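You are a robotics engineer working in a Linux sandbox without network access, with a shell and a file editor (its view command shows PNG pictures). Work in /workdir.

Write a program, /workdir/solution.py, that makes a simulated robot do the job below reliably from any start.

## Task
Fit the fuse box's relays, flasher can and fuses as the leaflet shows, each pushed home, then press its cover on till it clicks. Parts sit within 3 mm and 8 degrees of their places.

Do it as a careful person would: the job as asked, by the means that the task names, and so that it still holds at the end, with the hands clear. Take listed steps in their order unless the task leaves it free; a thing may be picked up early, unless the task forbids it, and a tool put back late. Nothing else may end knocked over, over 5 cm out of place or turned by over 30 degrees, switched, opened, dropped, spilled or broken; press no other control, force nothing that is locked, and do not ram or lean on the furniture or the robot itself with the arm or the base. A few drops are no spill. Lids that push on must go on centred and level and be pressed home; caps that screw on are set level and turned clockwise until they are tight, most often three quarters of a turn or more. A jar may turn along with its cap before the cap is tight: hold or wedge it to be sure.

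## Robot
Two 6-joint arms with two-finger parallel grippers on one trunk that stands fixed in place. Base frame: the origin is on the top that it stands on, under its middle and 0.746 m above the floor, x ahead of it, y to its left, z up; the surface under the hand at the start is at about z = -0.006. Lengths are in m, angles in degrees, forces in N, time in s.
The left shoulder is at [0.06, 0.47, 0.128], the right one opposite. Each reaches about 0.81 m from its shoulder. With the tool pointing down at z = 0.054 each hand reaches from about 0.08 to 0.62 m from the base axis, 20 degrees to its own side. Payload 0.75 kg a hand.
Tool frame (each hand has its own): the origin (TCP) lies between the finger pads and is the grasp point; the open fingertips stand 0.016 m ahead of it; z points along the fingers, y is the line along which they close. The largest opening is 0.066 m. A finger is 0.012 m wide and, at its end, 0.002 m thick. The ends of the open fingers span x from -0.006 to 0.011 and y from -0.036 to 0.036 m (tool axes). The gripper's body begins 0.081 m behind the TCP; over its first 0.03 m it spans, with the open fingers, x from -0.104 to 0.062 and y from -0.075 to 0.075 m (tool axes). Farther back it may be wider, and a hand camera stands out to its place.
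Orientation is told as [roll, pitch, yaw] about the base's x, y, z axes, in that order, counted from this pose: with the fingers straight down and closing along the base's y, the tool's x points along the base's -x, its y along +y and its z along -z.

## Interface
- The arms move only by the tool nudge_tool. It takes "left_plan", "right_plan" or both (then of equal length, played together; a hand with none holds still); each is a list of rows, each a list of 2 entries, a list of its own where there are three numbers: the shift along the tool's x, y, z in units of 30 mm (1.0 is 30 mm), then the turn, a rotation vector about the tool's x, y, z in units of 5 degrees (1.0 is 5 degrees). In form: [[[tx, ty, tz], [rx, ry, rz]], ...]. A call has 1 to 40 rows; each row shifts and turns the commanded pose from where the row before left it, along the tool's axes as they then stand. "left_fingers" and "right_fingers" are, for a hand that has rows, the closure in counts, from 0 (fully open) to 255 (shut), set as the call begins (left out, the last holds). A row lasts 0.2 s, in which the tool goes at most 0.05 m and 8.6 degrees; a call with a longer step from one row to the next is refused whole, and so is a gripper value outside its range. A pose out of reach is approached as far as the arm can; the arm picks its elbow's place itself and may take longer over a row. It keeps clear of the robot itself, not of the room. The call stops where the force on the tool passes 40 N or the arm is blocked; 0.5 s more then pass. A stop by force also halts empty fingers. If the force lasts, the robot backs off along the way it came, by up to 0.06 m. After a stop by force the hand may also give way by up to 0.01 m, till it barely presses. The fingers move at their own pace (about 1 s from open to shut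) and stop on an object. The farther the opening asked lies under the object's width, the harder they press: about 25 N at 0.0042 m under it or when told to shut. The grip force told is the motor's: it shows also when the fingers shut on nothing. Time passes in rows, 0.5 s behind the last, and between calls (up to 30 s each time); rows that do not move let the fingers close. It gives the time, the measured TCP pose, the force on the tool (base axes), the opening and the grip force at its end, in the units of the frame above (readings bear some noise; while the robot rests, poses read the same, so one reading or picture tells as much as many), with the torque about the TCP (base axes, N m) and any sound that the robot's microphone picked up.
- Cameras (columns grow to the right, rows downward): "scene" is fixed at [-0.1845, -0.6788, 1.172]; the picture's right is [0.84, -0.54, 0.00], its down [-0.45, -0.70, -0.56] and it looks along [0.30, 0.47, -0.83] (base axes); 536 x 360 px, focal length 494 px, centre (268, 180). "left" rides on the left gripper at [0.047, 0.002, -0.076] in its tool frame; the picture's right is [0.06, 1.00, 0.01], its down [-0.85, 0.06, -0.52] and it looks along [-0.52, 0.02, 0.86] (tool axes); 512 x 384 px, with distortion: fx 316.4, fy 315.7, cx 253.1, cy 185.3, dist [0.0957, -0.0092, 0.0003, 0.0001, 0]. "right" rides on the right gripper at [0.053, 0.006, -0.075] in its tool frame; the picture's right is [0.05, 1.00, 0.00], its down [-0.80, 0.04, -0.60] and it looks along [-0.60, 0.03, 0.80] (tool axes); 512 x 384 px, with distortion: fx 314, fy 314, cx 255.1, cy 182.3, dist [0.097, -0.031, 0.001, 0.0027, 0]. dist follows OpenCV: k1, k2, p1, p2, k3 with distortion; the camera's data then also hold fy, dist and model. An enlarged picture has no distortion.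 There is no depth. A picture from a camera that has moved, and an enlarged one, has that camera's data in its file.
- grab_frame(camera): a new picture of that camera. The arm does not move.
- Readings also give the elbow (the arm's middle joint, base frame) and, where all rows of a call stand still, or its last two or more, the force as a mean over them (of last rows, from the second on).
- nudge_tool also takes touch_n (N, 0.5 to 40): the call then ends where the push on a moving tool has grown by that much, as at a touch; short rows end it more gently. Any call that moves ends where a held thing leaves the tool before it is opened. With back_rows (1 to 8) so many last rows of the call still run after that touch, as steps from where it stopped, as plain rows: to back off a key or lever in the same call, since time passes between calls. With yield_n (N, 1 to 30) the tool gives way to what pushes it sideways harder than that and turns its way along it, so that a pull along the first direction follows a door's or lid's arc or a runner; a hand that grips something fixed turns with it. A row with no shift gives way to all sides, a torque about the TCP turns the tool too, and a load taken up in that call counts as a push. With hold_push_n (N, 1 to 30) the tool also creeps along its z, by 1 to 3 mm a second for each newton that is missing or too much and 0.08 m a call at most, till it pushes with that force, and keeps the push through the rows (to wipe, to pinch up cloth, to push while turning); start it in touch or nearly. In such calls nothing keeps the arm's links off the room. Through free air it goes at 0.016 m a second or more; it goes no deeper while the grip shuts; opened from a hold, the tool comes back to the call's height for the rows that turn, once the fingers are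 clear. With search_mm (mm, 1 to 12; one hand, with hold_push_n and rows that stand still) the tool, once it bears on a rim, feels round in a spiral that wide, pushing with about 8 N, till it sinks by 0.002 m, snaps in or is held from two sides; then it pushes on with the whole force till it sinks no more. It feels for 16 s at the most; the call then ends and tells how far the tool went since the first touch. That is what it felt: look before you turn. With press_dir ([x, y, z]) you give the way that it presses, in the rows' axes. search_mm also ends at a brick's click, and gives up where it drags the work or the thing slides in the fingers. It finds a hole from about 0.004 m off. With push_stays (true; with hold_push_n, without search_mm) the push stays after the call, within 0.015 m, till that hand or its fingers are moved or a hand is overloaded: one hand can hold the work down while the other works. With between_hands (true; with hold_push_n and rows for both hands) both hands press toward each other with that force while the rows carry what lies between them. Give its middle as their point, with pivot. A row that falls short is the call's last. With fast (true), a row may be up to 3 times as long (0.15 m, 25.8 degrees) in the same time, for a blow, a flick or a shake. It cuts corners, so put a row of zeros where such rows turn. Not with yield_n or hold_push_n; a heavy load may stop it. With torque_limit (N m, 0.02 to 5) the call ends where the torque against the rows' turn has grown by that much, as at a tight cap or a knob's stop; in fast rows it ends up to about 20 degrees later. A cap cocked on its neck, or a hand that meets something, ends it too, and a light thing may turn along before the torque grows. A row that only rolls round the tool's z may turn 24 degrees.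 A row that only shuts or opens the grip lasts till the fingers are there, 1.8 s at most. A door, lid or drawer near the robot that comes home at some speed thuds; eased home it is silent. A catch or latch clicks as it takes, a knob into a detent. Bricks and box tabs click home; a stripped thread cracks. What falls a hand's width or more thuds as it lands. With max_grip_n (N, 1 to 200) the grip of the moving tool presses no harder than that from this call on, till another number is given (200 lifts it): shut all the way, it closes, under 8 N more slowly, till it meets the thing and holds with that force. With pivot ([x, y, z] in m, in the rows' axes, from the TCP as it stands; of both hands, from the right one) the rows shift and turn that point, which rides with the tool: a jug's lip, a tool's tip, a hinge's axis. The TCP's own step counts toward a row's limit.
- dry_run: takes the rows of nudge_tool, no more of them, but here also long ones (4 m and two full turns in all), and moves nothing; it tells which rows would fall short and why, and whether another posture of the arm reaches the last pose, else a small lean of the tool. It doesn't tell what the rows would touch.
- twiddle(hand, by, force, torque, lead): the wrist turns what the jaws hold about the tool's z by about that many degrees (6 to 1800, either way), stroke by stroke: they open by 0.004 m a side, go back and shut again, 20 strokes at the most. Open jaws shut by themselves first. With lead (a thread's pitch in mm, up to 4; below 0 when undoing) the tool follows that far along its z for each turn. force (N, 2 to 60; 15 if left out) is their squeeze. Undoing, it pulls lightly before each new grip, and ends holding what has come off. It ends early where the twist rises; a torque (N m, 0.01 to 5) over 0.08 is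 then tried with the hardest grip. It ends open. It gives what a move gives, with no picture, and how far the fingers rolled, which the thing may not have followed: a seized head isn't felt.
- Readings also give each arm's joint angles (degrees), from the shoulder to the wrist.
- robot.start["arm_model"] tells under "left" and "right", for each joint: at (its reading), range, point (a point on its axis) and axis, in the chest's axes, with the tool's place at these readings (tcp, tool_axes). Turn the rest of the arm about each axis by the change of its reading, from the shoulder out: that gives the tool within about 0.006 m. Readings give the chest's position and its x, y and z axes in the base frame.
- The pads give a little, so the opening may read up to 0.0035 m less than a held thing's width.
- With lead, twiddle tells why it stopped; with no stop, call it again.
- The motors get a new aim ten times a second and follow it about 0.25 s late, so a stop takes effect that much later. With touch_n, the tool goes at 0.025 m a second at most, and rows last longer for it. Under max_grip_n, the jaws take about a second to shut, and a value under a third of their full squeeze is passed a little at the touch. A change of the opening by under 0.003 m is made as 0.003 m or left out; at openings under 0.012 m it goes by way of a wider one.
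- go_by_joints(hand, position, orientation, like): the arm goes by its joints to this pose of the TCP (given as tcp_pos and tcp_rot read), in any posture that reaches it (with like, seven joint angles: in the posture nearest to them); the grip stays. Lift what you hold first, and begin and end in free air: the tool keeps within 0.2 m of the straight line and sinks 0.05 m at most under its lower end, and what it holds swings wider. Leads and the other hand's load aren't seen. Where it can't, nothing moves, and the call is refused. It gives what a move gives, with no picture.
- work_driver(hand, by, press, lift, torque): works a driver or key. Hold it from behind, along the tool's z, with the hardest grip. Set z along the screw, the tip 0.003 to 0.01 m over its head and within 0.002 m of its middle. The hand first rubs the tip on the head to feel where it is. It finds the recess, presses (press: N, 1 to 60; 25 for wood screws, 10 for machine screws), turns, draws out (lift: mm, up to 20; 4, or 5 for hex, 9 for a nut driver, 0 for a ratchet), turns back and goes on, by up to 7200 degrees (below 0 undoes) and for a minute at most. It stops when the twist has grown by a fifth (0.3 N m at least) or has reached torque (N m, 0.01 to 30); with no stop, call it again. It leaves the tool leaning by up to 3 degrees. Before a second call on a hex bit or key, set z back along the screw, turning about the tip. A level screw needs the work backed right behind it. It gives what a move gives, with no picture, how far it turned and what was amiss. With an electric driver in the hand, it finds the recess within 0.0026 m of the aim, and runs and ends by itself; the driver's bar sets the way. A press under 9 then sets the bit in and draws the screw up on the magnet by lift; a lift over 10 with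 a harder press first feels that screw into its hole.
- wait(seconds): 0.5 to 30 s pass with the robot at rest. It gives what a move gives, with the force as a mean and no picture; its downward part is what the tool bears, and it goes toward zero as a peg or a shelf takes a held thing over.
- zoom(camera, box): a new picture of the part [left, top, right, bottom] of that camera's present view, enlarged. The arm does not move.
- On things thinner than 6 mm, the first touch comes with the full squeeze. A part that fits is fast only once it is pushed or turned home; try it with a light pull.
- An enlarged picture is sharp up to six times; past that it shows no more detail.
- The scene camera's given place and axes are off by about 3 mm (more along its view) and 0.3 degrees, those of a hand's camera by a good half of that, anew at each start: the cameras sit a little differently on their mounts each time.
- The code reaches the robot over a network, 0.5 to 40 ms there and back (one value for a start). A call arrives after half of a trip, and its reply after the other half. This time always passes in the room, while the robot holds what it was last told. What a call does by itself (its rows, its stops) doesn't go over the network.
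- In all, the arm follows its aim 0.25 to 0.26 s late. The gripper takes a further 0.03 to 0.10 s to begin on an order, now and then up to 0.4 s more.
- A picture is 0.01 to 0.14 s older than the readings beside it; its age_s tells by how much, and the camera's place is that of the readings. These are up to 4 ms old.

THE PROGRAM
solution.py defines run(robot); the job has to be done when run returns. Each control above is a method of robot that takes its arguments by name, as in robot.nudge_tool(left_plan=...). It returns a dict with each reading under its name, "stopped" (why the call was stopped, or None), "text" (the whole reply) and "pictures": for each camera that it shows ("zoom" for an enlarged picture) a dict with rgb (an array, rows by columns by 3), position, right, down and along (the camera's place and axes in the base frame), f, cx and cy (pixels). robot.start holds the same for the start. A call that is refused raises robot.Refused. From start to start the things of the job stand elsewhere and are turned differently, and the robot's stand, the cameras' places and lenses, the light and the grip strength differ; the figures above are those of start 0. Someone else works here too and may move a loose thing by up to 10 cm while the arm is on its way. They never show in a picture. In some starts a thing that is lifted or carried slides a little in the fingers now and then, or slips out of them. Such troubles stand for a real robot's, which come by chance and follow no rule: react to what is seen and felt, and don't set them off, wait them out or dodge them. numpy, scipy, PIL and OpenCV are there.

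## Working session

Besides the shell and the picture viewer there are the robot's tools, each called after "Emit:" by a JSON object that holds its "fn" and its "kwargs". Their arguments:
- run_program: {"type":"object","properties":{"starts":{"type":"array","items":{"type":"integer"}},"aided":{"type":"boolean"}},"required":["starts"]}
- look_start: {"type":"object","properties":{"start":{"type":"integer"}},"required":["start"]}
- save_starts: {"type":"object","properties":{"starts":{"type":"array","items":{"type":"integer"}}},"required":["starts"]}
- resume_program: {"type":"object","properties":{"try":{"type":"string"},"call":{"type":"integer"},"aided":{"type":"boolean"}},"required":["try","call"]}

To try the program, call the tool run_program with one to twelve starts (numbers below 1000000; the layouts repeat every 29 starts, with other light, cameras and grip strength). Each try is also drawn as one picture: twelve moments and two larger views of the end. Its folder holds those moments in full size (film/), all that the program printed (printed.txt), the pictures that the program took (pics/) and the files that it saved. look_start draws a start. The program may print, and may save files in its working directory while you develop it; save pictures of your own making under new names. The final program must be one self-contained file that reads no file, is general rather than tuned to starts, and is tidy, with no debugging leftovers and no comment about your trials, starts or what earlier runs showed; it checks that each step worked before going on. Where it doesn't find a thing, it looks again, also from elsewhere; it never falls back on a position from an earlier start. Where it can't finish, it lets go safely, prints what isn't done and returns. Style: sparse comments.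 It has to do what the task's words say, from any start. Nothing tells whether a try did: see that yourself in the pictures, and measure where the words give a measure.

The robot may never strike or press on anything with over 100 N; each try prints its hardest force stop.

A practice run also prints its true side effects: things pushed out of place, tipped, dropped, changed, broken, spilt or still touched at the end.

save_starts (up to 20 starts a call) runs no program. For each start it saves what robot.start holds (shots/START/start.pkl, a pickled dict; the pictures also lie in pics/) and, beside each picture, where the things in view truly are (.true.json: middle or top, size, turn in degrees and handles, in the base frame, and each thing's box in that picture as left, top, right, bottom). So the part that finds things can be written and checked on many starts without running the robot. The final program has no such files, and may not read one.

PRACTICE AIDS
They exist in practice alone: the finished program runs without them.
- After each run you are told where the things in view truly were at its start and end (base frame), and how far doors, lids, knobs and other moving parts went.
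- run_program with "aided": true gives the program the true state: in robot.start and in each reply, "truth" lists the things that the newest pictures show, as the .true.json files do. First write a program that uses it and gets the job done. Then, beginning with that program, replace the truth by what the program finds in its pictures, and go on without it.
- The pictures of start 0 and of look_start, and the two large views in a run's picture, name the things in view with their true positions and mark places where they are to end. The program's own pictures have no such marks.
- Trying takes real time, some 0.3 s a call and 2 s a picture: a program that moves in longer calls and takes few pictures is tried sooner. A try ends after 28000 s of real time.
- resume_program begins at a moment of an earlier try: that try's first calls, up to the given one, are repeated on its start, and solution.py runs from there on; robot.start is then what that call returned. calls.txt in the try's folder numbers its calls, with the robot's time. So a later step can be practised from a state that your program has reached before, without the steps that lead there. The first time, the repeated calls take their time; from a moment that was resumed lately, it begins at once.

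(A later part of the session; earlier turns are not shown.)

```bash
cd /workdir; grep "SETBACK\|STOPPED\|NOTE" runs/025_start133/log.txt | cut -c1-200; grep "SETBACK\|STOPPED\|NOTE" runs/021_start46/log.txt | cut -c1-200; grep -n "plan " runs/025_start133/log.txt | cut -c1-170 | head -12; cat src/i_find.py
```

```text
[822 1102s] STOPPED left  can: row 3 (row 3: the arm would meet the robot's body; short by 0.004 m and 0.0 degrees) [ 0.  -0.4  2.5] [-84.52  30.17  86.87  -4.77  69.22 -44.4 ] [-84.42  30.52  87.09  
[822 1102s] SETBACK the left arm fell short
[831 1111s] STOPPED left  can: row 5 (row 5: the arm would meet the robot's body; short by 0.004 m and 0.0 degrees) [ 0.3 -1.   0.7] [-84.8   28.46  85.8   -4.38  71.46 -45.32] [-85.09  28.31  86.85  
[831 1111s] SETBACK the left arm fell short
[580 790s] STOPPED left  can: row 4 (row 4: the arm would meet the robot's body; short by 0.005 m and 0.0 degrees) [ 0.3 -1.3  2. ] [-82.38  28.56  85.89  -9.65  72.47 -26.14] [-82.64  28.5   86.43  -
[580 790s] SETBACK the left arm fell short
[701 951s] STOPPED left  can: row 3 (row 3: the arm would meet the robot's body; short by 0.004 m and 0.0 degrees) [ 0.3 -0.7  3.2] [-82.85  28.47  85.44  -8.78  72.9  -27.11] [-83.13  28.73  86.31  -
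[701 951s] SETBACK the left arm fell short
22:[45 107s] v021 45 plan 0.79
23:[45 107s] plan [('r', 201, 3, 32), ('r', 59, 4, 89), ('r', 164, 2, 29), ('c', 87, 0, 73), ('r', 252, 1, 28), ('f', 359, 50, 77), ('f', 46, 54, 88), ('f', 46, 55, 87), 
160:[207 271s] plan right side 2.8 0.0 [ 1. -0.  0.] [ 0.  0. -1.] [ 279.6  -373.17   14.32] {('l', 'head'): (4.0, 'foot'), ('r', 'head'): (0.0, None)}
196:[257 343s] plan right side 2.8364 0.0 [1. 0. 0.] [ 0.  0. -1.] [ 266.96 -544.32   13.92] {('l', 'head'): (4.0, 'foot'), ('r', 'head'): (0.0, None)}
230:[304 411s] plan right side 2.8 0.0 [1. 0. 0.] [ 0.  0. -1.] [ 368.04 -337.68   14.25] {('l', 'head'): (4.0, 'foot'), ('r', 'head'): (0.0, None)}
263:[350 472s] plan right side 2.8 0.0 [1. 0. 0.] [ 0.  0. -1.] [ 511.4  -401.63   14.31] {('l', 'head'): (4.0, 'foot'), ('r', 'head'): (0.0, None)}
297:[397 536s] plan right side 2.8 0.0 [-0.69 -0.73  0.  ] [ 0.  0. -1.] [ 540.54 -466.76   14.88] {('l', 'head'): (4.0, 'foot'), ('r', 'head'): (0.0, None)}
337:[449 611s] plan left side 1.2 0.0 [1. 0. 0.] [0. 0. 1.] [310.58  65.04   3.89] {('l', 'head'): (4.0, 'foot'), ('r', 'head'): (0.0, None)}
364:[486 656s] plan left side 1.2 0.0 [1. 0. 0.] [0. 0. 1.] [229.75  12.07   3.81] {('l', 'head'): (4.0, 'foot'), ('r', 'head'): (0.0, None)}
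368:[490 661s] plan left side 6.1621 3.9621 [1.   0.09 0.  ] [0. 0. 1.] [230.26  11.75   3.97] {('l', 'head'): (4.0, 'foot'), ('r', 'head'): (0.0, None)}
397:[528 705s] plan right side 3.1421 0.0 [ 1. -0.  0.] [ 0.  0. -1.] [449.11 -54.06   4.21] {('l', 'head'): (4.0, 'foot'), ('r', 'head'): (0.0, None)}
433:[578 773s] plan right side 2.8 0.0 [1. 0. 0.] [ 0.  0. -1.] [386.04 -64.91   4.92] {('l', 'head'): (4.0, 'foot'), ('r', 'head'): (0.0, None)}
# ---------------------------------------------------------------- finding the loose parts

CELLS = np.array(list(itertools.product(np.arange(0.03, 0.62, 0.025), np.arange(-0.6, 0.61, 0.025))))


def outlooks(room, arm, cells):
    """Random clear postures that look down, and which places on the table the camera sees from each."""
    toward = -np.sign(SHOULDER[arm.side][1])
    low, high = np.array([(-50, -40, 30, -45, 40, -170), (100, 45, 140, 45, 120, 170)])
    pool = room.dice.uniform(low, high, (6000, 6)) * [toward, 1, 1, 1, 1, 1]
    _, wrist, axes = chain(arm.side, pool + arm.offsets)
    eyes = wrist + axes @ (arm.mount[:3, 3] + Z * HAND)
    fit = (np.abs(eyes[:, 2] - room.table - 0.32) < 0.05) & ((axes @ arm.mount[:3, :3] @ unit([0, -0.25, 1]))[:, 2] < -0.85)
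    pool = pool[fit][room.spacious(arm, pool[fit])][:300]
    view = View(arm.lens, arm.mount)
    for sign in (-1, 1):
        view.hide(finger_corners(WIDE, sign).reshape(-1, 3) * MM, 0.008)
    posts = np.r_[MAST[:12], [np.r_[SHOULDER[side][:2], z, 0.07] for side in SHOULDER for z in (0.03, 0.1)]]
    seen = []
    for q in pool:
        view.camera = forward(arm.side, q + arm.offsets) @ arm.mount
        sight = unit(cells - view.camera[:3, 3])
        miss = norm(np.cross(sight[:, None], posts[:, :3] - view.camera[:3, 3])) - posts[:, 3]
        seen.append(view.shows(view.project(cells), 32) & (sight[:, 2] < -0.72) & (miss.min(1) > 0.01))
    return [(arm, q, mask) for q, mask in zip(pool, seen)]


def survey(room, arms, cells, weights):
    """Yields an arm at one posture after another until its camera has faced all of these places."""
    cells = np.c_[cells, np.full(len(cells), room.table)]
    pool, unseen = [item for arm in arms for item in outlooks(room, arm, cells)], np.ones(len(cells), bool)
    while pool:
        arm, q, seen = max(pool, key=lambda item: weights[item[2] & unseen].sum() / (500 + norm(item[1] - item[0].q)))
        if not (seen & unseen).any():
            return
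        unseen &= ~seen
        room.park(arm.other)
        room.travel(arm, q, WIDE)
        yield arm


def disc(radius):
    grid = np.arange(-radius, radius + 1)
    return (np.hypot(grid[:, None], grid) <= radius).astype(np.uint8)


def peaks(strength, least, radius):
    """Pixels of the local maxima, the highest first."""
    v, u = np.nonzero((strength > least) & (strength == cv2.dilate(strength, disc(radius))))
    return np.c_[u, v][np.argsort(-strength[v, u])]


def from_above(view, level, pixels):
    return view.facing(shift(np.r_[view.camera[:2, 3], level]), (0.4, 0.4), pixels)


def blobs(plan):
    """How much something of about a part's size stands out from all that is around it, in a view from above."""
    seen, rgb = plan.hidden == 0, plan.rgb.copy()
    rgb[~seen] = np.median(rgb[seen], axis=0)
    tone = np.log(cv2.medianBlur(rgb, 5).astype(np.float32) + 25)
    tone -= 0.35 * tone.mean(2, keepdims=True)
    contrast = []
    for angle in range(0, 360, 20):
        ring = [np.roll(tone, (rot(Z * angle)[:2, 0] * r).round().astype(int), (0, 1)) for r in (8, 11, 14, 17)]
        contrast.append(np.max([norm(tone - outside) for outside in ring], axis=0))
    strength = cv2.morphologyEx(np.sort(contrast, axis=0)[:3].mean(0), cv2.MORPH_OPEN, disc(2))
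    return blur(strength, 2.5) * cv2.erode(1 - plan.hidden, disc(6))


def find_cover(view, table, scale):
    """Looks for the cover's dark handle, and for the edges of its glass around that."""
    cover = Part("cover", scale)
    level = table + cover.shape.centre[2]
    plan = from_above(view, level, 400)
    tone, yaws, bars = plan.tone.mean(2), range(0, 180, 8), []
    for yaw in yaws:
        def at(x, y):
            return np.roll(tone, ((rot(Z * yaw) @ [x, y, 0])[1::-1] * [0.4, -0.4]).round().astype(int), (0, 1))
        around = [at(x, y) for x in range(-40, 41, 20) for y in (-19, 19)] + [at(-46, 0), at(46, 0)]
        bars.append(np.sort(around, axis=0)[:3].mean(0) - np.max([at(x, 0) for x in range(-24, 25, 8)], axis=0))
    for u, v in peaks(np.max(bars, axis=0) * cv2.erode(1 - plan.hidden, disc(8)), 0.2, 12)[:4]:
        T = pose(rot(Z * yaws[np.argmax([bar[v, u] for bar in bars])]), plan.on_level([u, v], level))
        fit = track(view, cover.shape, T @ shift(-cover.shape.centre), belief([0.01, 0.01, 0.002], [0.5, 0.5, 8]), 0.012,
                    [Z * angle for angle in range(-12, 13, 3)])
        if fit.share([BODY]) > 0.65 and fit.share([GLASS]) > 0.52 and (fit.tags == GLASS).sum() > 35:
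            show(view, [(cover.shape, fit.T)], f"cover {fit.share([BODY]):.2f} {fit.share([GLASS]):.2f}")  #dbg
            cover.T, cover.score = fit.T, fit.score
            return cover


class Foam:
    """The pale blocks that some of the parts came in, as far as one picture shows them."""

    def __init__(self, view, top, parts):
        for part in parts:
            view = view.without(part.corners(part.T), 0.001)
        self.top, self.plan = top, view.facing(shift(np.r_[view.camera[:2, 3], top]), (0.15, 0.15), 1000)
        seen, red = self.plan.hidden == 0, self.plan.tone[..., 0]
        warmth, area = red - self.plan.tone[..., 2], np.zeros_like(self.plan.hidden)
        if seen.any():
            wood = seen & (warmth >= np.percentile(warmth[seen], 60))
            pale = seen & (warmth < 0.55 * np.median(warmth[wood])) & (red > np.median(red[wood]) - 0.15)
            pale = cv2.morphologyEx(cv2.medianBlur(pale.astype(np.uint8), 3), cv2.MORPH_CLOSE, disc(4))
            wide = cv2.dilate(cv2.erode(pale, disc(12)), disc(35)) & cv2.morphologyEx(pale, cv2.MORPH_OPEN, disc(4))
            for outline in cv2.findContours(wide, cv2.RETR_EXTERNAL, cv2.CHAIN_APPROX_SIMPLE)[0]:
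                cv2.fillConvexPoly(area, cv2.convexHull(outline), 1)
        self.outside = MM * (cv2.distanceTransform(1 - area, cv2.DIST_L2, 3) - cv2.distanceTransform(area, cv2.DIST_L2, 3))
        self.outside[[0, -1]] = self.outside[:, [0, -1]] = 1
        v = copy.copy(view); v.rgb = v.rgb.copy(); v.rgb[v.hidden > 0] //= 2; [cv2.polylines(v.rgb, [v.project(self.plan.on_level(c[:, 0], top)).astype(np.int32)], True, (255, 0, 0), 1) for c in cv2.findContours(area, cv2.RETR_EXTERNAL, cv2.CHAIN_APPROX_SIMPLE)[0]]; show(v, [], f"foam {area.sum()}")  #dbg

    def distance(self, points):
        beside = sample(self.outside, self.plan.project(points * [1, 1, 0] + Z * self.top))
        return outside_by(np.c_[beside, points[:, 2] - self.top])


def colour_of(view, part):
    """The colour of a part's body where it has no glare, against the brightness of its surroundings."""
    mask, body = np.zeros_like(view.hidden), part.shape.corners[part.kind == "can"]
    body = apply(part.T, body.mean(0) + 0.85 * (body - body.mean(0)))
    cv2.fillConvexPoly(mask, cv2.convexHull(view.project(body).astype(np.int32)), 1)
    pixels = cv2.blur(view.rgb, (3, 3))[mask > view.hidden].astype(float)
    return pixels[np.argsort(pixels.min(1))[:len(pixels) // 2 + 1]].mean(0) / np.percentile(view.rgb.max(2), 75)


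def identify(view, place, kind, scale, table, effort):
    """A part of this kind in the pose that best fits the picture at a place; None if it isn't one."""
    part, fits, spot = Part(kind, scale), [], view.project(place)
    standing = [rot(Z * yaw) for yaw in range(0, 180, 8)]
    cases = [(part.attitudes(effort), 0), (standing, (FOAM - BLADE) * part.unit)]
    cases += [(part.attitudes(1), height) for height in (0.022, 0.045) if effort]
    for attitudes, height in cases:
        poses = [part.resting(R, Z * (table + height)) for R in attitudes]
        poses = [shift(view.on_level(spot, apply(T, part.shape.centre)[2]) * [1, 1, 0]) @ T for T in poses]
        for _, T, start in slide(view, part.shape, poses, 0.02, 0.0012, 6 if effort > 1 else 2):
            middle = apply(T, part.shape.centre)
            T = shift(view.on_level(view.project(middle), apply(start, part.shape.centre)[2]) - middle) @ T
            prior = belief(0.02, 10) if effort else belief([0.01, 0.01, 0.002], [3, 3, 10])
            fits.append(refine(view, part.shape, T, prior, 0.002, rounds=4))
    fit = max(fits, key=lambda fit: fit.support.sum() / (len(view.outline(part.shape, fit.T)[0]) + 20))
    if fit.score < 0.5 or len(fit.support) < 0.8 * len(view.outline(part.shape, fit.T)[0]):
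        return None
    fit = part.find_blades(view, fit)
    part.T, part.score = fit.T, fit.score
    part.colour = colour_of(view, part)
    warm = abs(wrap(hue(part.colour)[0] - 30)) < 50
    vivid = np.ptp(part.colour) > 0.06 + (0.42 if warm else 0.15) * part.colour.max()
    log("   id", kind, fit.score, fit.share([BLADES]), (fit.tags == BLADES).sum(), fit.share([LABEL]), (fit.tags == LABEL).sum(), part.colour, vivid, part.convincing(fit), f"{fit.T[2, 2]:.2f} {(part.foot - table) * 1000:.0f}", truth_at(part.middle))  #dbg
    part.settle(view, table)
    return part if part.convincing(fit) and vivid == (kind == "fuse") else None


def mismatch(wanted, part, tint=0):
    """Under 1 if a part is of the kind and colour wanted; a tint turns red hues the most."""
    kind, colour = wanted
    if kind != part.kind:
        return np.inf
    if kind == "fuse":
        aim = wrap(hue(colour)[0] - 120) + 120
        sway, leeway = (np.interp(aim, (0, 23, 45, 60, 120), row) for row in ((1, 0.58, 0.33, 0.33, 0.4), (13, 12, 12, 12, 45)))
        return (wrap(hue(part.colour)[0] - aim - sway * tint) / leeway) ** 2
    return (np.log(part.colour.mean() / (0.7 * colour.mean())) / 1.2) ** 2 if kind == "relay" else 0


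def same(part, other):
    """Whether two sightings are of one part."""
    distance = norm((other.middle - part.middle)[:2])
    alike = part.T[:3, 2] @ other.T[:3, 2] > 0.96 and mismatch((other.kind, other.colour), part) < 1
    return distance < (0.025 if alike else 0.008) and (part.kind == "cover") == (other.kind == "cover")


class Stock:
    """The loose parts that have been seen, and which seat each is for."""

    def __init__(self, room, arms, box):
        self.room, self.arms, self.box = room, arms, box
        self.plan, self.parts, self.rejected, self.tried = [], [], [], []
        self.lost_near, self.hopeless, self.tint = None, False, 0
        self.bare = np.zeros(len(CELLS), bool)

    def wanted(self):
        return [seat for seat in range(len(self.plan)) if seat not in self.box.fitted]

    def tries(self, part):
        return sum(norm(place - part.middle) < 0.02 for place in self.tried)

    def assign(self, first=None):
        """The part for each empty seat that has one; the seat named is served first, with the part tried least."""
        seats = self.wanted()
        misfit = np.array([[mismatch(self.plan[seat], part, self.tint) for part in self.parts] for seat in seats])
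        extra = np.array([[(seat == first) * 0.03 * (min(self.tries(part), 3) - 4) - part.score for part in self.parts] for seat in seats])
        pairs = zip(*linear_sum_assignment(np.where(misfit < 1, misfit + extra, 100)))
        return {seats[row]: self.parts[column] for row, column in pairs if misfit[row, column] < 1}

    def missing(self):
        return {self.plan[seat][0] for seat in set(self.wanted()) - set(self.assign())}

    def add(self, part):
        self.parts = [other for other in self.parts if not same(part, other)] + [part]
        if not self.box.fitted:
            self.tint = min(range(-30, 31, 2), key=lambda tint: (tint / 45) ** 2 + sum(
                min(1, *(mismatch(wanted, part, tint) for wanted in self.plan)) for part in self.parts))
            log("tint", self.tint) if not self.missing() else 0  #dbg

    def remove(self, part, lost_near=None):
        self.parts, self.lost_near = [other for other in self.parts if other is not part], lost_near

    def known(self, view, arm, place, blocks):
        """Whether the line of sight to a place meets something that needn't be looked at more closely."""
        eye = view.camera[:3, 3]
        line = place + unit(eye - place) * np.arange(0, 0.1, 0.004)[:, None]
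        balls = np.r_[MAST, np.c_[arm.other.balls(arm.other.q), BALL_RADII], np.c_[arm.balls(arm.q), BALL_RADII][-7:]]
        return (min(distance_from(*block, line).min() for block in blocks) < 0.003
                or (norm(np.cross(unit(place - eye), balls[:, :3] - eye)) < balls[:, 3]).any()
                or any(norm(place - other) < 0.015 for other in self.rejected)
                or norm(CELLS - place[:2]).min() > 0.05 or unit(place - eye)[2] > -0.66)

    def is_fitted(self, view, part):
        """Whether a sighting is of a part that is in its seat already."""
        sight = unit(part.middle - view.camera[:3, 3])
        return any(norm(np.cross(sight, apply(self.box.seat(seat), part.shape.centre) - part.middle)) < 0.016
                   and mismatch(self.plan[seat], part, self.tint) < 1.5 for seat in self.box.fitted)

    def note_bare(self, plan, level):
        usual = np.median(plan.tone[plan.hidden == 0], axis=0)
        plain = (norm(plan.tone - usual) < 0.25) & (plan.hidden == 0) & (np.ptp(usual) > 0.2)
        uv = plan.project(np.c_[CELLS, np.full(len(CELLS), level)])
        self.bare |= plan.shows(uv) & (sample(cv2.erode(plain.astype(np.uint8), disc(22)), uv) > 0)

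    def scan(self, arm, effort, centre, radius):
        view, level = arm.look(), self.room.table + 0.008
        plan = from_above(view, level, 500)
        self.note_bare(plan, level)
        cover = "cover" in self.missing() and find_cover(view, self.room.table, self.box.scale)
        if cover:
            self.add(cover)
        ignored = self.box.blocks()
        if effort and self.box.follow(view, 0.025):
            ignored = [] if effort > 1 else self.box.blocks()[2:]
        spots = peaks(blobs(plan), 0.13 if effort else 0.2, 8)
        margins = cv2.distanceTransform(1 - plan.hidden, cv2.DIST_L2, 3)[spots[:, 1], spots[:, 0]] / 500
        for place, margin in zip(plan.on_level(spots, level), margins):
            kinds = self.missing() - {"cover"}
            blocks = [self.room.leaflet] + ignored + [part.blocks()[0] for part in self.parts]
            if not kinds or margin < 0.019 or norm(place[:2] - centre) > radius + 0.03 or self.known(view, arm, place, blocks):
                continue
            close = arm.look(place, 0.042)
            found = [identify(close, place, kind, self.box.scale, self.room.table, effort) for kind in sorted(kinds)]
            part = max(filter(None, found), key=lambda part: part.score, default=None)
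            show(close, [(part.shape, part.T)] if part else [], f"{part.kind} {part.score:.2f} {part.middle * 1000} hue {hue(part.colour)[0]:.0f} {part.colour.mean():.2f} {truth_at(part.middle)}" if part else f"none {place * 1000} {truth_at(place)}")  #dbg
            if part and not self.is_fitted(close, part):
                self.add(part)
            elif margin > 0.035:
                self.rejected.append(place)

    def search(self, centre, stages):
        """Looks round a place, farther and harder in stages, until every empty seat has its part."""
        TAG[0] = "search"  #dbg
        for radius, effort in stages:
            if self.missing():
                log("search", centre, radius, effort, self.missing())  #dbg
                self.rejected, away = [], norm(CELLS - centre)
                for arm in survey(self.room, self.arms, CELLS[away < radius], 1 / (0.3 * min(radius, 1) + away[away < radius]) ** 3):
                    self.scan(arm, effort, centre, radius)
                    if not self.missing():
                        break

    def part_for(self, seat):
        near, self.lost_near = self.lost_near, None
        if near is not None:
            self.search(near[:2], ((0.15, 1), (0.22, 1), (0.15, 2), (1, 1)))
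        elif seat not in self.assign(seat):
            self.search(self.box.T[:2, 3], ((1, 0), (1, 1), (0.5, 2)))
        self.hopeless = seat not in self.assign(seat)
        if self.hopeless:
            raise Trouble(f"no {self.plan[seat][0]} was found")
        return self.assign(seat)[seat]
```

Emit:
{"fn": "run_program", "kwargs": {"starts": [220,219,225,217,222,209,218,223,226,221,204,227], "aided": true}}

```text
start 220: the program ran to its end; ended at 1508 s after 1091 calls; force stops 0; side effects: fb fork3 tipped; fb fork3 was pushed out of place; picture: runs/026_start220/film.png
truly, at the start (base frame, m): fuse box middle [0.282, -0.239, 0.012], turned -158.0 degrees; red fuse middle [0.309, 0.065, 0.001], turned -2.0 degrees; yellow fuse middle [0.445, -0.055, 0.001], turned -175.0 degrees; yellow fuse middle [0.229, 0.012, 0.001], turned 15.0 degrees; green fuse middle [0.116, -0.128, 0.001], turned 3.0 degrees; blue fuse middle [0.034, -0.135, 0.001], turned 95.0 degrees; orange fuse middle [0.378, 0.101, 0.001], turned 172.0 degrees; green fuse middle [0.383, -0.067, 0.001], turned -111.0 degrees; yellow fuse middle [0.212, -0.379, 0.001], turned -176.0 degrees; orange fuse middle [0.075, 0.028, 0.001], turned 127.0 degrees; black relay middle [0.277, -0.374, 0.011], turned 149.0 degrees; white relay middle [0.265, -0.546, 0.011], turned -71.0 degrees; black relay middle [0.507, -0.402, 0.011], turned -159.0 degrees; flasher can middle [0.538, -0.467, 0.012], turned -143.0 degrees; black relay middle [0.365, -0.339, 0.011], turned -162.0 degrees; fuse box cover middle [0.464, -0.245, 0.028], turned 96.0 degrees
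truly, at the end (base frame, m): fuse box middle [0.279, -0.242, 0.012], turned -157.0 degrees; red fuse middle [0.347, -0.189, 0.032], turned -157.0 degrees; yellow fuse middle [0.213, -0.244, 0.032], turned -157.0 degrees; yellow fuse middle [0.328, -0.197, 0.032], turned 23.0 degrees; green fuse middle [0.289, -0.213, 0.032], turned -157.0 degrees; blue fuse middle [0.27, -0.221, 0.032], turned -157.0 degrees; orange fuse middle [0.251, -0.229, 0.032], turned -157.0 degrees; green fuse middle [0.232, -0.237, 0.032], turned -157.0 degrees; yellow fuse middle [0.308, -0.204, 0.032], turned -157.0 degrees; orange fuse middle [0.194, -0.253, 0.032], turned 23.0 degrees; black relay middle [0.216, -0.294, 0.034], turned -157.0 degrees; white relay middle [0.325, -0.249, 0.034], turned 23.0 degrees; black relay middle [0.361, -0.233, 0.035], turned 23.0 degrees; flasher can middle [0.252, -0.28, 0.036], turned 23.0 degrees; black relay middle [0.289, -0.264, 0.034], turned 23.0 degrees; fuse box cover middle [0.279, -0.242, 0.048], turned -157.0 degrees
Setback: stopped in row 8 (right hand): the held thing left the tool.
Setback: stopped in row 4 (right hand): the held thing left the tool.
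Setback: the fuse isn't where it lay.
Setback: the fingers don't get round the fuse.
Setback: the fuse slid in the fingers.
Setback: the fuse slid in the fingers.
Setback: the left hand missed the fuse.
Setback: the fuse isn't where it lay.
Setback: the left hand missed the fuse.
Setback: the fuse slid in the fingers.
Done: all parts are pushed home and the cover has clicked on.

start 219: the program ran to its end; ended at 1165 s after 850 calls; force stops 0; side effects: none; picture: runs/026_start219/film.png
truly, at the start (base frame, m): fuse box middle [0.263, 0.07, 0.011], turned -83.0 degrees; red fuse middle [0.008, 0.181, 0.0], turned 125.0 degrees; yellow fuse middle [0.457, 0.202, 0.0], turned 82.0 degrees; yellow fuse middle [0.266, 0.389, 0.0], turned -129.0 degrees; green fuse middle [0.1, 0.085, 0.0], turned -143.0 degrees; blue fuse middle [0.454, 0.258, 0.0], turned -53.0 degrees; orange fuse middle [0.179, 0.375, 0.0], turned -34.0 degrees; green fuse middle [0.402, 0.41, 0.0], turned -71.0 degrees; yellow fuse middle [0.475, 0.137, 0.0], turned 24.0 degrees; orange fuse middle [0.146, 0.165, 0.0], turned -68.0 degrees; black relay middle [0.042, -0.157, 0.01], turned 61.0 degrees; white relay middle [0.18, -0.092, 0.01], turned -57.0 degrees; black relay middle [0.163, -0.248, 0.01], turned 106.0 degrees; flasher can middle [0.174, -0.169, 0.01], turned 32.0 degrees; black relay middle [0.169, 0.08, 0.01], turned -129.0 degrees; fuse box cover middle [0.384, 0.065, 0.026], turned -83.0 degrees
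truly, at the end (base frame, m): fuse box middle [0.262, 0.069, 0.011], turned -84.0 degrees; yellow fuse middle [0.233, 0.127, 0.03], turned 96.0 degrees; yellow fuse middle [0.235, 0.107, 0.03], turned 96.0 degrees; green fuse middle [0.245, 0.027, 0.03], turned -84.0 degrees; blue fuse middle [0.24, 0.067, 0.03], turned -84.0 degrees; orange fuse middle [0.242, 0.047, 0.03], turned -84.0 degrees; green fuse middle [0.238, 0.087, 0.03], turned 96.0 degrees; yellow fuse middle [0.247, 0.007, 0.03], turned 96.0 degrees; orange fuse middle [0.249, -0.013, 0.03], turned 96.0 degrees; black relay middle [0.286, 0.072, 0.032], turned -84.0 degrees; white relay middle [0.282, 0.11, 0.032], turned -84.0 degrees; black relay middle [0.295, -0.004, 0.033], turned -84.0 degrees; flasher can middle [0.291, 0.034, 0.035], turned -84.0 degrees; black relay middle [0.277, 0.149, 0.032], turned -84.0 degrees; fuse box cover middle [0.262, 0.069, 0.046], turned 97.0 degrees; fuse block middle [0.299, 0.291, 0.006], turned -75.0 degrees
Setback: the relay isn't where it lay.
Setback: the fuse slid in the fingers.
Setback: the fuse slid in the fingers.
Setback: the fuse slid in the fingers.
Setback: the fuse slid in the fingers.
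Done: all parts are pushed home and the cover has clicked on.

start 225: the program ran to its end; ended at 866 s after 635 calls; force stops 0; side effects: none; picture: runs/026_start225/film.png
truly, at the start (base frame, m): fuse box middle [0.293, 0.019, 0.007], turned -81.0 degrees; red fuse middle [0.089, 0.114, -0.004], turned 42.0 degrees; yellow fuse middle [0.116, 0.233, -0.004], turned -3.0 degrees; yellow fuse middle [0.351, 0.367, -0.004], turned 141.0 degrees; green fuse middle [0.466, 0.303, -0.004], turned -10.0 degrees; blue fuse middle [0.16, 0.253, -0.004], turned 88.0 degrees; orange fuse middle [0.129, 0.04, -0.004], turned -180.0 degrees; green fuse middle [0.394, 0.247, -0.004], turned 51.0 degrees; yellow fuse middle [0.154, 0.184, -0.004], turned 114.0 degrees; orange fuse middle [0.171, 0.098, -0.004], turned 18.0 degrees; black relay middle [0.445, -0.08, 0.006], turned -92.0 degrees; black relay middle [0.313, -0.256, 0.006], turned -104.0 degrees; flasher can middle [0.423, -0.143, 0.007], turned -78.0 degrees; black relay middle [0.315, -0.14, 0.019], turned 90.0 degrees; fuse box cover middle [0.405, 0.06, 0.022], turned -80.0 degrees; relay block middle [0.315, -0.169, 0.002], turned -90.0 degrees
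truly, at the end (base frame, m): fuse box middle [0.291, 0.022, 0.007], turned -82.0 degrees; red fuse middle [0.257, 0.099, 0.026], turned 98.0 degrees; yellow fuse middle [0.263, 0.059, 0.026], turned 98.0 degrees; green fuse middle [0.266, 0.038, 0.026], turned -82.0 degrees; blue fuse middle [0.269, 0.018, 0.026], turned 98.0 degrees; orange fuse middle [0.271, -0.002, 0.027], turned 98.0 degrees; green fuse middle [0.274, -0.022, 0.026], turned 98.0 degrees; yellow fuse middle [0.277, -0.042, 0.026], turned 98.0 degrees; orange fuse middle [0.28, -0.062, 0.027], turned 98.0 degrees; black relay middle [0.304, 0.102, 0.029], turned 98.0 degrees; white relay middle [0.309, 0.063, 0.029], turned -82.0 degrees; black relay middle [0.315, 0.025, 0.029], turned -82.0 degrees; flasher can middle [0.321, -0.013, 0.031], turned -82.0 degrees; black relay middle [0.325, -0.051, 0.029], turned 98.0 degrees; fuse box cover middle [0.291, 0.022, 0.042], turned 98.0 degrees; routing fork middle [0.206, 0.442, 0.028], turned -87.0 degrees
Done: all parts are pushed home and the cover has clicked on.

start 217: the program ran to its end; ended at 1034 s after 733 calls; force stops 0; side effects: none; picture: runs/026_start217/film.png
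truly, at the start (base frame, m): fuse box middle [0.292, -0.022, 0.013], turned -93.0 degrees; red fuse middle [0.42, 0.243, 0.002], turned -58.0 degrees; yellow fuse middle [0.131, -0.035, 0.002], turned 23.0 degrees; yellow fuse middle [0.523, 0.002, 0.002], turned 141.0 degrees; green fuse middle [0.284, 0.285, 0.002], turned -103.0 degrees; blue fuse middle [0.571, 0.061, 0.002], turned 59.0 degrees; orange fuse middle [0.14, 0.177, 0.002], turned -118.0 degrees; green fuse middle [0.124, 0.038, 0.002], turned -157.0 degrees; yellow fuse middle [0.476, 0.177, 0.002], turned -114.0 degrees; orange fuse middle [0.177, 0.27, 0.002], turned -163.0 degrees; black relay middle [0.345, -0.359, 0.012], turned 138.0 degrees; white relay middle [0.392, -0.194, 0.012], turned -167.0 degrees; black relay middle [0.174, -0.16, 0.012], turned 89.0 degrees; flasher can middle [0.476, -0.154, 0.012], turned 76.0 degrees; black relay middle [0.465, -0.238, 0.012], turned 60.0 degrees; fuse box cover middle [0.42, -0.046, 0.028], turned -103.0 degrees
truly, at the end (base frame, m): fuse box middle [0.29, -0.027, 0.013], turned -92.0 degrees; red fuse middle [0.271, 0.052, 0.031], turned -92.0 degrees; yellow fuse middle [0.27, 0.013, 0.031], turned -92.0 degrees; yellow fuse middle [0.27, 0.032, 0.032], turned 88.0 degrees; green fuse middle [0.269, -0.007, 0.031], turned 88.0 degrees; blue fuse middle [0.268, -0.027, 0.031], turned 88.0 degrees; orange fuse middle [0.266, -0.105, 0.031], turned 88.0 degrees; green fuse middle [0.267, -0.066, 0.031], turned 88.0 degrees; yellow fuse middle [0.267, -0.086, 0.031], turned 88.0 degrees; orange fuse middle [0.268, -0.046, 0.032], turned 88.0 degrees; black relay middle [0.315, 0.047, 0.034], turned 88.0 degrees; white relay middle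 [0.314, 0.01, 0.034], turned -92.0 degrees; black relay middle [0.314, -0.028, 0.034], turned 88.0 degrees; flasher can middle [0.313, -0.066, 0.036], turned 88.0 degrees; black relay middle [0.311, -0.103, 0.033], turned -92.0 degrees; fuse box cover middle [0.29, -0.027, 0.047], turned -92.0 degrees
Setback: the relay isn't where it lay.
Setback: the fuse slid in the fingers.
Setback: the fuse slid in the fingers.
Done: all parts are pushed home and the cover has clicked on.

start 222: the program ran to its end; ended at 1218 s after 924 calls; force stops 0; side effects: none; picture: runs/026_start222/film.png
truly, at the start (base frame, m): fuse box middle [0.203, -0.176, 0.008], turned -85.0 degrees; red fuse middle [0.355, -0.244, -0.002], turned -52.0 degrees; yellow fuse middle [0.155, 0.162, -0.002], turned -17.0 degrees; yellow fuse middle [0.472, -0.001, -0.002], turned 162.0 degrees; green fuse middle [0.088, 0.019, -0.002], turned 177.0 degrees; blue fuse middle [0.338, 0.178, -0.002], turned -67.0 degrees; orange fuse middle [0.175, -0.014, -0.002], turned 14.0 degrees; green fuse middle [0.416, -0.002, -0.002], turned -43.0 degrees; yellow fuse middle [0.286, -0.094, -0.002], turned 168.0 degrees; orange fuse middle [0.416, 0.16, -0.002], turned -50.0 degrees; black relay middle [0.467, -0.397, 0.008], turned -65.0 degrees; white relay middle [0.22, -0.426, 0.008], turned 97.0 degrees; black relay middle [0.282, -0.159, 0.008], turned -70.0 degrees; flasher can middle [0.327, -0.097, 0.008], turned 155.0 degrees; black relay middle [0.128, -0.3, 0.008], turned -127.0 degrees; fuse box cover middle [0.43, -0.182, 0.023], turned -81.0 degrees
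truly, at the end (base frame, m): fuse box middle [0.202, -0.179, 0.008], turned -85.0 degrees; red fuse middle [0.173, -0.104, 0.027], turned -85.0 degrees; yellow fuse middle [0.176, -0.123, 0.027], turned 95.0 degrees; yellow fuse middle [0.186, -0.239, 0.027], turned -85.0 degrees; green fuse middle [0.179, -0.162, 0.027], turned 95.0 degrees; blue fuse middle [0.18, -0.181, 0.027], turned 95.0 degrees; orange fuse middle [0.188, -0.259, 0.027], turned 95.0 degrees; green fuse middle [0.184, -0.22, 0.027], turned 95.0 degrees; yellow fuse middle [0.177, -0.143, 0.027], turned -85.0 degrees; orange fuse middle [0.182, -0.201, 0.027], turned 95.0 degrees; black relay middle [0.218, -0.104, 0.03], turned 95.0 degrees; white relay middle [0.222, -0.14, 0.029], turned 95.0 degrees; black relay middle [0.231, -0.251, 0.029], turned 95.0 degrees; flasher can middle [0.229, -0.214, 0.031], turned 95.0 degrees; black relay middle [0.225, -0.177, 0.029], turned 95.0 degrees; fuse box cover middle [0.202, -0.179, 0.042], turned 95.0 degrees
Done: all parts are pushed home and the cover has clicked on.

start 209: the program ran to its end; ended at 891 s after 665 calls; force stops 0; side effects: none; picture: runs/026_start209/film.png
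truly, at the start (base frame, m): fuse box middle [0.201, 0.002, 0.01], turned -148.0 degrees; red fuse middle [0.47, 0.133, -0.001], turned -174.0 degrees; yellow fuse middle [0.496, 0.057, -0.001], turned -44.0 degrees; yellow fuse middle [0.068, 0.138, -0.001], turned -81.0 degrees; green fuse middle [0.278, 0.26, -0.001], turned -108.0 degrees; blue fuse middle [0.41, 0.125, -0.001], turned 116.0 degrees; orange fuse middle [0.385, 0.256, -0.001], turned -59.0 degrees; green fuse middle [0.493, -0.097, -0.001], turned 50.0 degrees; yellow fuse middle [0.182, 0.183, -0.001], turned 48.0 degrees; orange fuse middle [0.466, 0.262, -0.001], turned -116.0 degrees; black relay middle [0.464, -0.171, 0.009], turned 18.0 degrees; white relay middle [0.103, -0.139, 0.009], turned 32.0 degrees; black relay middle [0.012, -0.13, 0.009], turned -35.0 degrees; flasher can middle [0.293, -0.323, 0.009], turned 173.0 degrees; black relay middle [0.377, -0.187, 0.009], turned -166.0 degrees; fuse box cover middle [0.39, -0.055, 0.025], turned -95.0 degrees
truly, at the end (base frame, m): fuse box middle [0.202, 0.001, 0.01], turned -148.0 degrees; yellow fuse middle [0.141, -0.012, 0.029], turned -148.0 degrees; green fuse middle [0.157, -0.002, 0.028], turned -148.0 degrees; blue fuse middle [0.19, 0.02, 0.028], turned -148.0 degrees; orange fuse middle [0.124, -0.022, 0.029], turned -148.0 degrees; green fuse middle [0.207, 0.03, 0.028], turned -148.0 degrees; yellow fuse middle [0.224, 0.04, 0.028], turned -148.0 degrees; orange fuse middle [0.174, 0.009, 0.028], turned -148.0 degrees; black relay middle [0.15, -0.058, 0.031], turned -148.0 degrees; white relay middle [0.246, 0.001, 0.03], turned -148.0 degrees; flasher can middle [0.182, -0.038, 0.033], turned -148.0 degrees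; black relay middle [0.214, -0.019, 0.03], turned -148.0 degrees; fuse box cover middle [0.202, 0.001, 0.044], turned 32.0 degrees; routing fork middle [0.364, 0.403, 0.033], turned -86.0 degrees; black connector holder middle [0.36, 0.457, 0.024], turned 4.0 degrees; relay block middle [0.255, -0.237, 0.005], turned -97.0 degrees
Done: all parts are pushed home and the cover has clicked on.

start 218: the program ran to its end; ended at 975 s after 708 calls; force stops 0; side effects: none; picture: runs/026_start218/film.png
truly, at the start (base frame, m): fuse box middle [0.245, -0.028, 0.012], turned -87.0 degrees; red fuse middle [0.376, 0.079, 0.002], turned -152.0 degrees; yellow fuse middle [0.244, 0.264, 0.002], turned 134.0 degrees; yellow fuse middle [0.485, 0.188, 0.002], turned 51.0 degrees; green fuse middle [0.412, 0.146, 0.002], turned -52.0 degrees; blue fuse middle [0.076, 0.0, 0.002], turned 105.0 degrees; orange fuse middle [0.404, 0.228, 0.002], turned -62.0 degrees; green fuse middle [0.108, 0.144, 0.002], turned -157.0 degrees; yellow fuse middle [0.216, 0.319, 0.002], turned 45.0 degrees; orange fuse middle [0.449, 0.072, 0.002], turned -67.0 degrees; black relay middle [0.419, -0.273, 0.011], turned -73.0 degrees; white relay middle [0.114, -0.277, 0.011], turned -23.0 degrees; black relay middle [0.063, -0.096, 0.011], turned -92.0 degrees; flasher can middle [0.133, -0.066, 0.012], turned -98.0 degrees; black relay middle [0.272, -0.388, 0.011], turned -160.0 degrees; fuse box cover middle [0.373, -0.076, 0.028], turned -91.0 degrees
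truly, at the end (base frame, m): fuse box middle [0.245, -0.028, 0.012], turned -87.0 degrees; red fuse middle [0.218, 0.051, 0.032], turned -87.0 degrees; yellow fuse middle [0.226, -0.09, 0.032], turned 93.0 degrees; yellow fuse middle [0.22, 0.011, 0.032], turned 93.0 degrees; green fuse middle [0.225, -0.07, 0.032], turned 93.0 degrees; blue fuse middle [0.222, -0.029, 0.032], turned 93.0 degrees; orange fuse middle [0.224, -0.05, 0.032], turned -87.0 degrees; green fuse middle [0.222, -0.009, 0.032], turned 93.0 degrees; yellow fuse middle [0.22, 0.031, 0.032], turned 93.0 degrees; orange fuse middle [0.227, -0.11, 0.032], turned 93.0 degrees; black relay middle [0.268, -0.027, 0.034], turned -87.0 degrees; white relay middle [0.266, 0.011, 0.034], turned -87.0 degrees; black relay middle [0.273, -0.103, 0.034], turned 93.0 degrees; flasher can middle [0.271, -0.065, 0.036], turned 93.0 degrees; black relay middle [0.264, 0.05, 0.034], turned -87.0 degrees; fuse box cover middle [0.245, -0.028, 0.048], turned 93.0 degrees
Setback: the relay isn't where it lay.
Done: all parts are pushed home and the cover has clicked on.

start 223: the program ran to its end; ended at 1021 s after 750 calls; force stops 0; side effects: none; picture: runs/026_start223/film.png
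truly, at the start (base frame, m): fuse box middle [0.196, -0.102, 0.01], turned 150.0 degrees; red fuse middle [0.197, 0.051, 0.0], turned -104.0 degrees; yellow fuse middle [0.353, 0.034, 0.0], turned 87.0 degrees; green fuse middle [0.239, 0.215, 0.0], turned -34.0 degrees; blue fuse middle [0.348, 0.229, 0.0], turned -87.0 degrees; orange fuse middle [0.472, -0.2, 0.0], turned 66.0 degrees; green fuse middle [0.434, 0.143, 0.0], turned -126.0 degrees; black relay middle [0.398, -0.356, 0.009], turned -84.0 degrees; white relay middle [0.103, -0.327, 0.009], turned -177.0 degrees; black relay middle [0.4, -0.291, 0.009], turned 58.0 degrees; flasher can middle [0.286, -0.412, 0.01], turned -112.0 degrees; black relay middle [0.133, -0.219, 0.009], turned -62.0 degrees; fuse box cover middle [0.372, -0.116, 0.025], turned -81.0 degrees; fuse block middle [0.292, 0.116, 0.006], turned -82.0 degrees; relay block middle [0.273, -0.303, 0.006], turned -92.0 degrees; fuse box leaflet middle [0.618, -0.089, 0.136], turned -90.0 degrees
truly, at the end (base frame, m): fuse box middle [0.194, -0.105, 0.01], turned 150.0 degrees; red fuse middle [0.273, -0.126, 0.029], turned 150.0 degrees; yellow fuse middle [0.256, -0.116, 0.029], turned 150.0 degrees; yellow fuse middle [0.239, -0.106, 0.029], turned 150.0 degrees; green fuse middle [0.171, -0.067, 0.03], turned 150.0 degrees; blue fuse middle [0.205, -0.087, 0.029], turned 150.0 degrees; orange fuse middle [0.136, -0.048, 0.029], turned -30.0 degrees; green fuse middle [0.222, -0.097, 0.029], turned 150.0 degrees; yellow fuse middle [0.154, -0.057, 0.029], turned -30.0 degrees; orange fuse middle [0.188, -0.077, 0.029], turned 150.0 degrees; black relay middle [0.118, -0.088, 0.031], turned 150.0 degrees; white relay middle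 [0.215, -0.144, 0.032], turned 150.0 degrees; black relay middle [0.247, -0.163, 0.031], turned 150.0 degrees; flasher can middle [0.15, -0.108, 0.034], turned 150.0 degrees; black relay middle [0.182, -0.126, 0.031], turned 150.0 degrees; fuse box cover middle [0.194, -0.105, 0.045], turned -30.0 degrees
Setback: the relay isn't where it lay.
Setback: stopped in row 1 (right hand): the held thing left the tool.
Done: all parts are pushed home and the cover has clicked on.

start 226: the program ran to its end; ended at 1299 s after 1000 calls; force stops 1, the hardest at 40 N; side effects: none; picture: runs/026_start226/film.png
truly, at the start (base frame, m): fuse box middle [0.169, 0.035, 0.008], turned -90.0 degrees; red fuse middle [0.273, 0.12, -0.002], turned 157.0 degrees; yellow fuse middle [0.147, 0.221, -0.002], turned 72.0 degrees; yellow fuse middle [0.355, 0.156, -0.002], turned -2.0 degrees; green fuse middle [0.294, 0.04, -0.002], turned -62.0 degrees; blue fuse middle [0.332, 0.331, -0.002], turned -51.0 degrees; orange fuse middle [0.465, 0.23, -0.002], turned 2.0 degrees; green fuse middle [0.159, 0.369, -0.002], turned 13.0 degrees; yellow fuse middle [0.418, 0.294, -0.002], turned 36.0 degrees; orange fuse middle [0.426, 0.154, -0.002], turned -17.0 degrees; black relay middle [0.118, -0.184, 0.007], turned -123.0 degrees; white relay middle [0.258, -0.049, 0.007], turned -71.0 degrees; black relay middle [0.402, -0.17, 0.007], turned 110.0 degrees; black relay middle [0.09, -0.288, 0.007], turned 21.0 degrees; fuse box cover middle [0.413, 0.002, 0.023], turned -83.0 degrees; fuse block middle [0.29, 0.232, 0.004], turned -94.0 degrees
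truly, at the end (base frame, m): fuse box middle [0.168, 0.033, 0.008], turned -90.0 degrees; red fuse middle [0.145, 0.111, 0.027], turned 90.0 degrees; yellow fuse middle [0.147, -0.026, 0.027], turned 90.0 degrees; yellow fuse middle [0.145, 0.072, 0.027], turned -90.0 degrees; green fuse middle [0.147, -0.006, 0.027], turned 90.0 degrees; blue fuse middle [0.146, 0.033, 0.027], turned 90.0 degrees; orange fuse middle [0.146, -0.045, 0.028], turned 90.0 degrees; green fuse middle [0.146, 0.053, 0.027], turned 90.0 degrees; yellow fuse middle [0.145, 0.092, 0.027], turned 90.0 degrees; orange fuse middle [0.146, 0.014, 0.027], turned 90.0 degrees; black relay middle [0.191, -0.041, 0.029], turned -90.0 degrees; white relay middle [0.19, 0.071, 0.029], turned -90.0 degrees; black relay middle [0.19, 0.033, 0.029], turned -90.0 degrees; flasher can middle [0.191, -0.004, 0.031], turned -90.0 degrees; black relay middle [0.19, 0.108, 0.029], turned 90.0 degrees; fuse box cover middle [0.168, 0.033, 0.043], turned 90.0 degrees
Setback: stopped in row 9 (right hand): the force on the tool passed its limit at 40 N (the readings are from after the stop).
Setback: the can isn't where it lay.
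Done: all parts are pushed home and the cover has clicked on.

start 221: the program ran to its end; ended at 939 s after 679 calls; force stops 0; side effects: none; picture: runs/026_start221/film.png
truly, at the start (base frame, m): fuse box middle [0.125, 0.029, 0.008], turned -84.0 degrees; red fuse middle [0.365, 0.208, -0.003], turned -112.0 degrees; yellow fuse middle [0.06, 0.349, -0.003], turned 94.0 degrees; yellow fuse middle [0.22, 0.066, -0.003], turned -177.0 degrees; green fuse middle [0.377, 0.057, -0.003], turned -172.0 degrees; blue fuse middle [0.347, 0.12, -0.003], turned -92.0 degrees; orange fuse middle [0.268, 0.121, -0.003], turned -58.0 degrees; green fuse middle [0.084, 0.222, -0.003], turned -10.0 degrees; yellow fuse middle [0.308, 0.221, -0.003], turned -3.0 degrees; orange fuse middle [0.17, 0.324, -0.003], turned 79.0 degrees; black relay middle [0.041, -0.259, 0.007], turned -178.0 degrees; white relay middle [0.02, -0.106, 0.007], turned -110.0 degrees; black relay middle [0.305, -0.31, 0.007], turned -39.0 degrees; flasher can middle [0.261, -0.009, 0.007], turned -76.0 degrees; black relay middle [0.324, 0.046, 0.007], turned -149.0 degrees; fuse box cover middle [0.367, -0.124, 0.023], turned 85.0 degrees
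truly, at the end (base frame, m): fuse box middle [0.125, 0.028, 0.008], turned -84.0 degrees; red fuse middle [0.095, 0.104, 0.027], turned -84.0 degrees; yellow fuse middle [0.097, 0.084, 0.026], turned 96.0 degrees; green fuse middle [0.107, -0.013, 0.026], turned 96.0 degrees; blue fuse middle [0.103, 0.026, 0.026], turned 96.0 degrees; orange fuse middle [0.105, 0.006, 0.026], turned 96.0 degrees; green fuse middle [0.101, 0.045, 0.026], turned 96.0 degrees; yellow fuse middle [0.099, 0.065, 0.026], turned 96.0 degrees; black relay middle [0.155, -0.043, 0.028], turned -84.0 degrees; white relay middle [0.144, 0.068, 0.028], turned -84.0 degrees; black relay middle [0.147, 0.031, 0.028], turned -84.0 degrees; flasher can middle [0.153, -0.006, 0.031], turned -84.0 degrees; black relay middle [0.139, 0.105, 0.028], turned -84.0 degrees; fuse box cover middle [0.125, 0.028, 0.042], turned 96.0 degrees; routing fork middle [0.238, 0.392, 0.029], turned -54.0 degrees; green connector holder middle [0.291, 0.43, 0.02], turned 36.0 degrees
Done: all parts are pushed home and the cover has clicked on.

start 204: the program ran to its end; ended at 944 s after 688 calls; force stops 0; side effects: none; picture: runs/026_start204/film.png
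truly, at the start (base frame, m): fuse box middle [0.231, -0.01, 0.015], turned -93.0 degrees; red fuse middle [0.471, 0.079, 0.004], turned -34.0 degrees; yellow fuse middle [0.124, 0.34, 0.004], turned -57.0 degrees; yellow fuse middle [0.413, 0.104, 0.004], turned -134.0 degrees; green fuse middle [0.304, 0.294, 0.004], turned 125.0 degrees; blue fuse middle [0.311, 0.107, 0.004], turned -114.0 degrees; orange fuse middle [0.18, 0.198, 0.004], turned -78.0 degrees; green fuse middle [0.419, 0.336, 0.004], turned -108.0 degrees; orange fuse middle [0.437, 0.213, 0.004], turned -151.0 degrees; black relay middle [0.071, -0.298, 0.014], turned 67.0 degrees; white relay middle [0.095, -0.15, 0.014], turned 72.0 degrees; black relay middle [0.03, -0.16, 0.014], turned -110.0 degrees; flasher can middle [0.101, -0.077, 0.014], turned -134.0 degrees; black relay middle [0.086, -0.002, 0.014], turned 145.0 degrees; fuse box cover middle [0.395, -0.046, 0.03], turned 76.0 degrees; fuse box leaflet middle [0.598, -0.053, 0.132], turned -107.0 degrees
truly, at the end (base frame, m): fuse box middle [0.23, -0.016, 0.015], turned -93.0 degrees; red fuse middle [0.212, 0.068, 0.034], turned -93.0 degrees; yellow fuse middle [0.205, -0.077, 0.034], turned -93.0 degrees; yellow fuse middle [0.211, 0.047, 0.034], turned 87.0 degrees; green fuse middle [0.209, 0.006, 0.034], turned -93.0 degrees; blue fuse middle [0.208, -0.015, 0.034], turned 87.0 degrees; orange fuse middle [0.206, -0.036, 0.035], turned 87.0 degrees; green fuse middle [0.205, -0.056, 0.034], turned 87.0 degrees; yellow fuse middle [0.209, 0.027, 0.034], turned 87.0 degrees; orange fuse middle [0.204, -0.098, 0.035], turned 87.0 degrees; black relay middle [0.258, 0.062, 0.037], turned -93.0 degrees; white relay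 middle [0.257, 0.022, 0.037], turned -93.0 degrees; black relay middle [0.251, -0.096, 0.037], turned 87.0 degrees; flasher can middle [0.253, -0.057, 0.039], turned 87.0 degrees; black relay middle [0.255, -0.017, 0.037], turned 87.0 degrees; fuse box cover middle [0.23, -0.016, 0.051], turned -93.0 degrees
Setback: the relay isn't where it lay.
Done: all parts are pushed home and the cover has clicked on.

start 227: the program ran to its end; ended at 977 s after 714 calls; force stops 0; side effects: none; picture: runs/026_start227/film.png
truly, at the start (base frame, m): fuse box middle [0.28, 0.025, 0.012], turned -80.0 degrees; red fuse middle [0.407, 0.299, 0.001], turned -56.0 degrees; yellow fuse middle [0.076, 0.061, 0.001], turned -9.0 degrees; yellow fuse middle [0.225, 0.282, 0.001], turned -26.0 degrees; green fuse middle [0.082, 0.282, 0.001], turned -171.0 degrees; blue fuse middle [0.499, 0.22, 0.001], turned 5.0 degrees; orange fuse middle [0.072, 0.156, 0.001], turned -8.0 degrees; green fuse middle [0.19, -0.086, 0.001], turned 131.0 degrees; yellow fuse middle [0.387, 0.183, 0.001], turned -134.0 degrees; orange fuse middle [0.299, 0.297, 0.001], turned -63.0 degrees; black relay middle [0.159, 0.063, 0.011], turned 134.0 degrees; white relay middle [0.12, -0.115, 0.011], turned 47.0 degrees; black relay middle [0.157, -0.273, 0.011], turned 6.0 degrees; flasher can middle [0.423, -0.178, 0.011], turned -117.0 degrees; black relay middle [0.396, -0.243, 0.011], turned -99.0 degrees; fuse box cover middle [0.406, -0.006, 0.027], turned -90.0 degrees
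truly, at the end (base frame, m): fuse box middle [0.28, 0.026, 0.012], turned -80.0 degrees; red fuse middle [0.245, 0.1, 0.03], turned 100.0 degrees; yellow fuse middle [0.251, 0.061, 0.03], turned 100.0 degrees; green fuse middle [0.255, 0.042, 0.03], turned -80.0 degrees; blue fuse middle [0.259, 0.023, 0.03], turned 100.0 degrees; orange fuse middle [0.272, -0.055, 0.03], turned 100.0 degrees; green fuse middle [0.265, -0.016, 0.03], turned 100.0 degrees; yellow fuse middle [0.268, -0.035, 0.03], turned -80.0 degrees; orange fuse middle [0.261, 0.003, 0.03], turned 100.0 degrees; black relay middle [0.29, 0.103, 0.033], turned 100.0 degrees; white relay middle [0.296, 0.067, 0.033], turned -80.0 degrees; black relay middle [0.302, 0.03, 0.032], turned -80.0 degrees; flasher can middle [0.309, -0.007, 0.035], turned 100.0 degrees; black relay middle [0.316, -0.044, 0.033], turned 100.0 degrees; fuse box cover middle [0.28, 0.026, 0.046], turned -80.0 degrees; routing fork middle [0.296, 0.413, 0.036], turned -71.0 degrees
Setback: the relay isn't where it lay.
Done: all parts are pushed home and the cover has clicked on.
```

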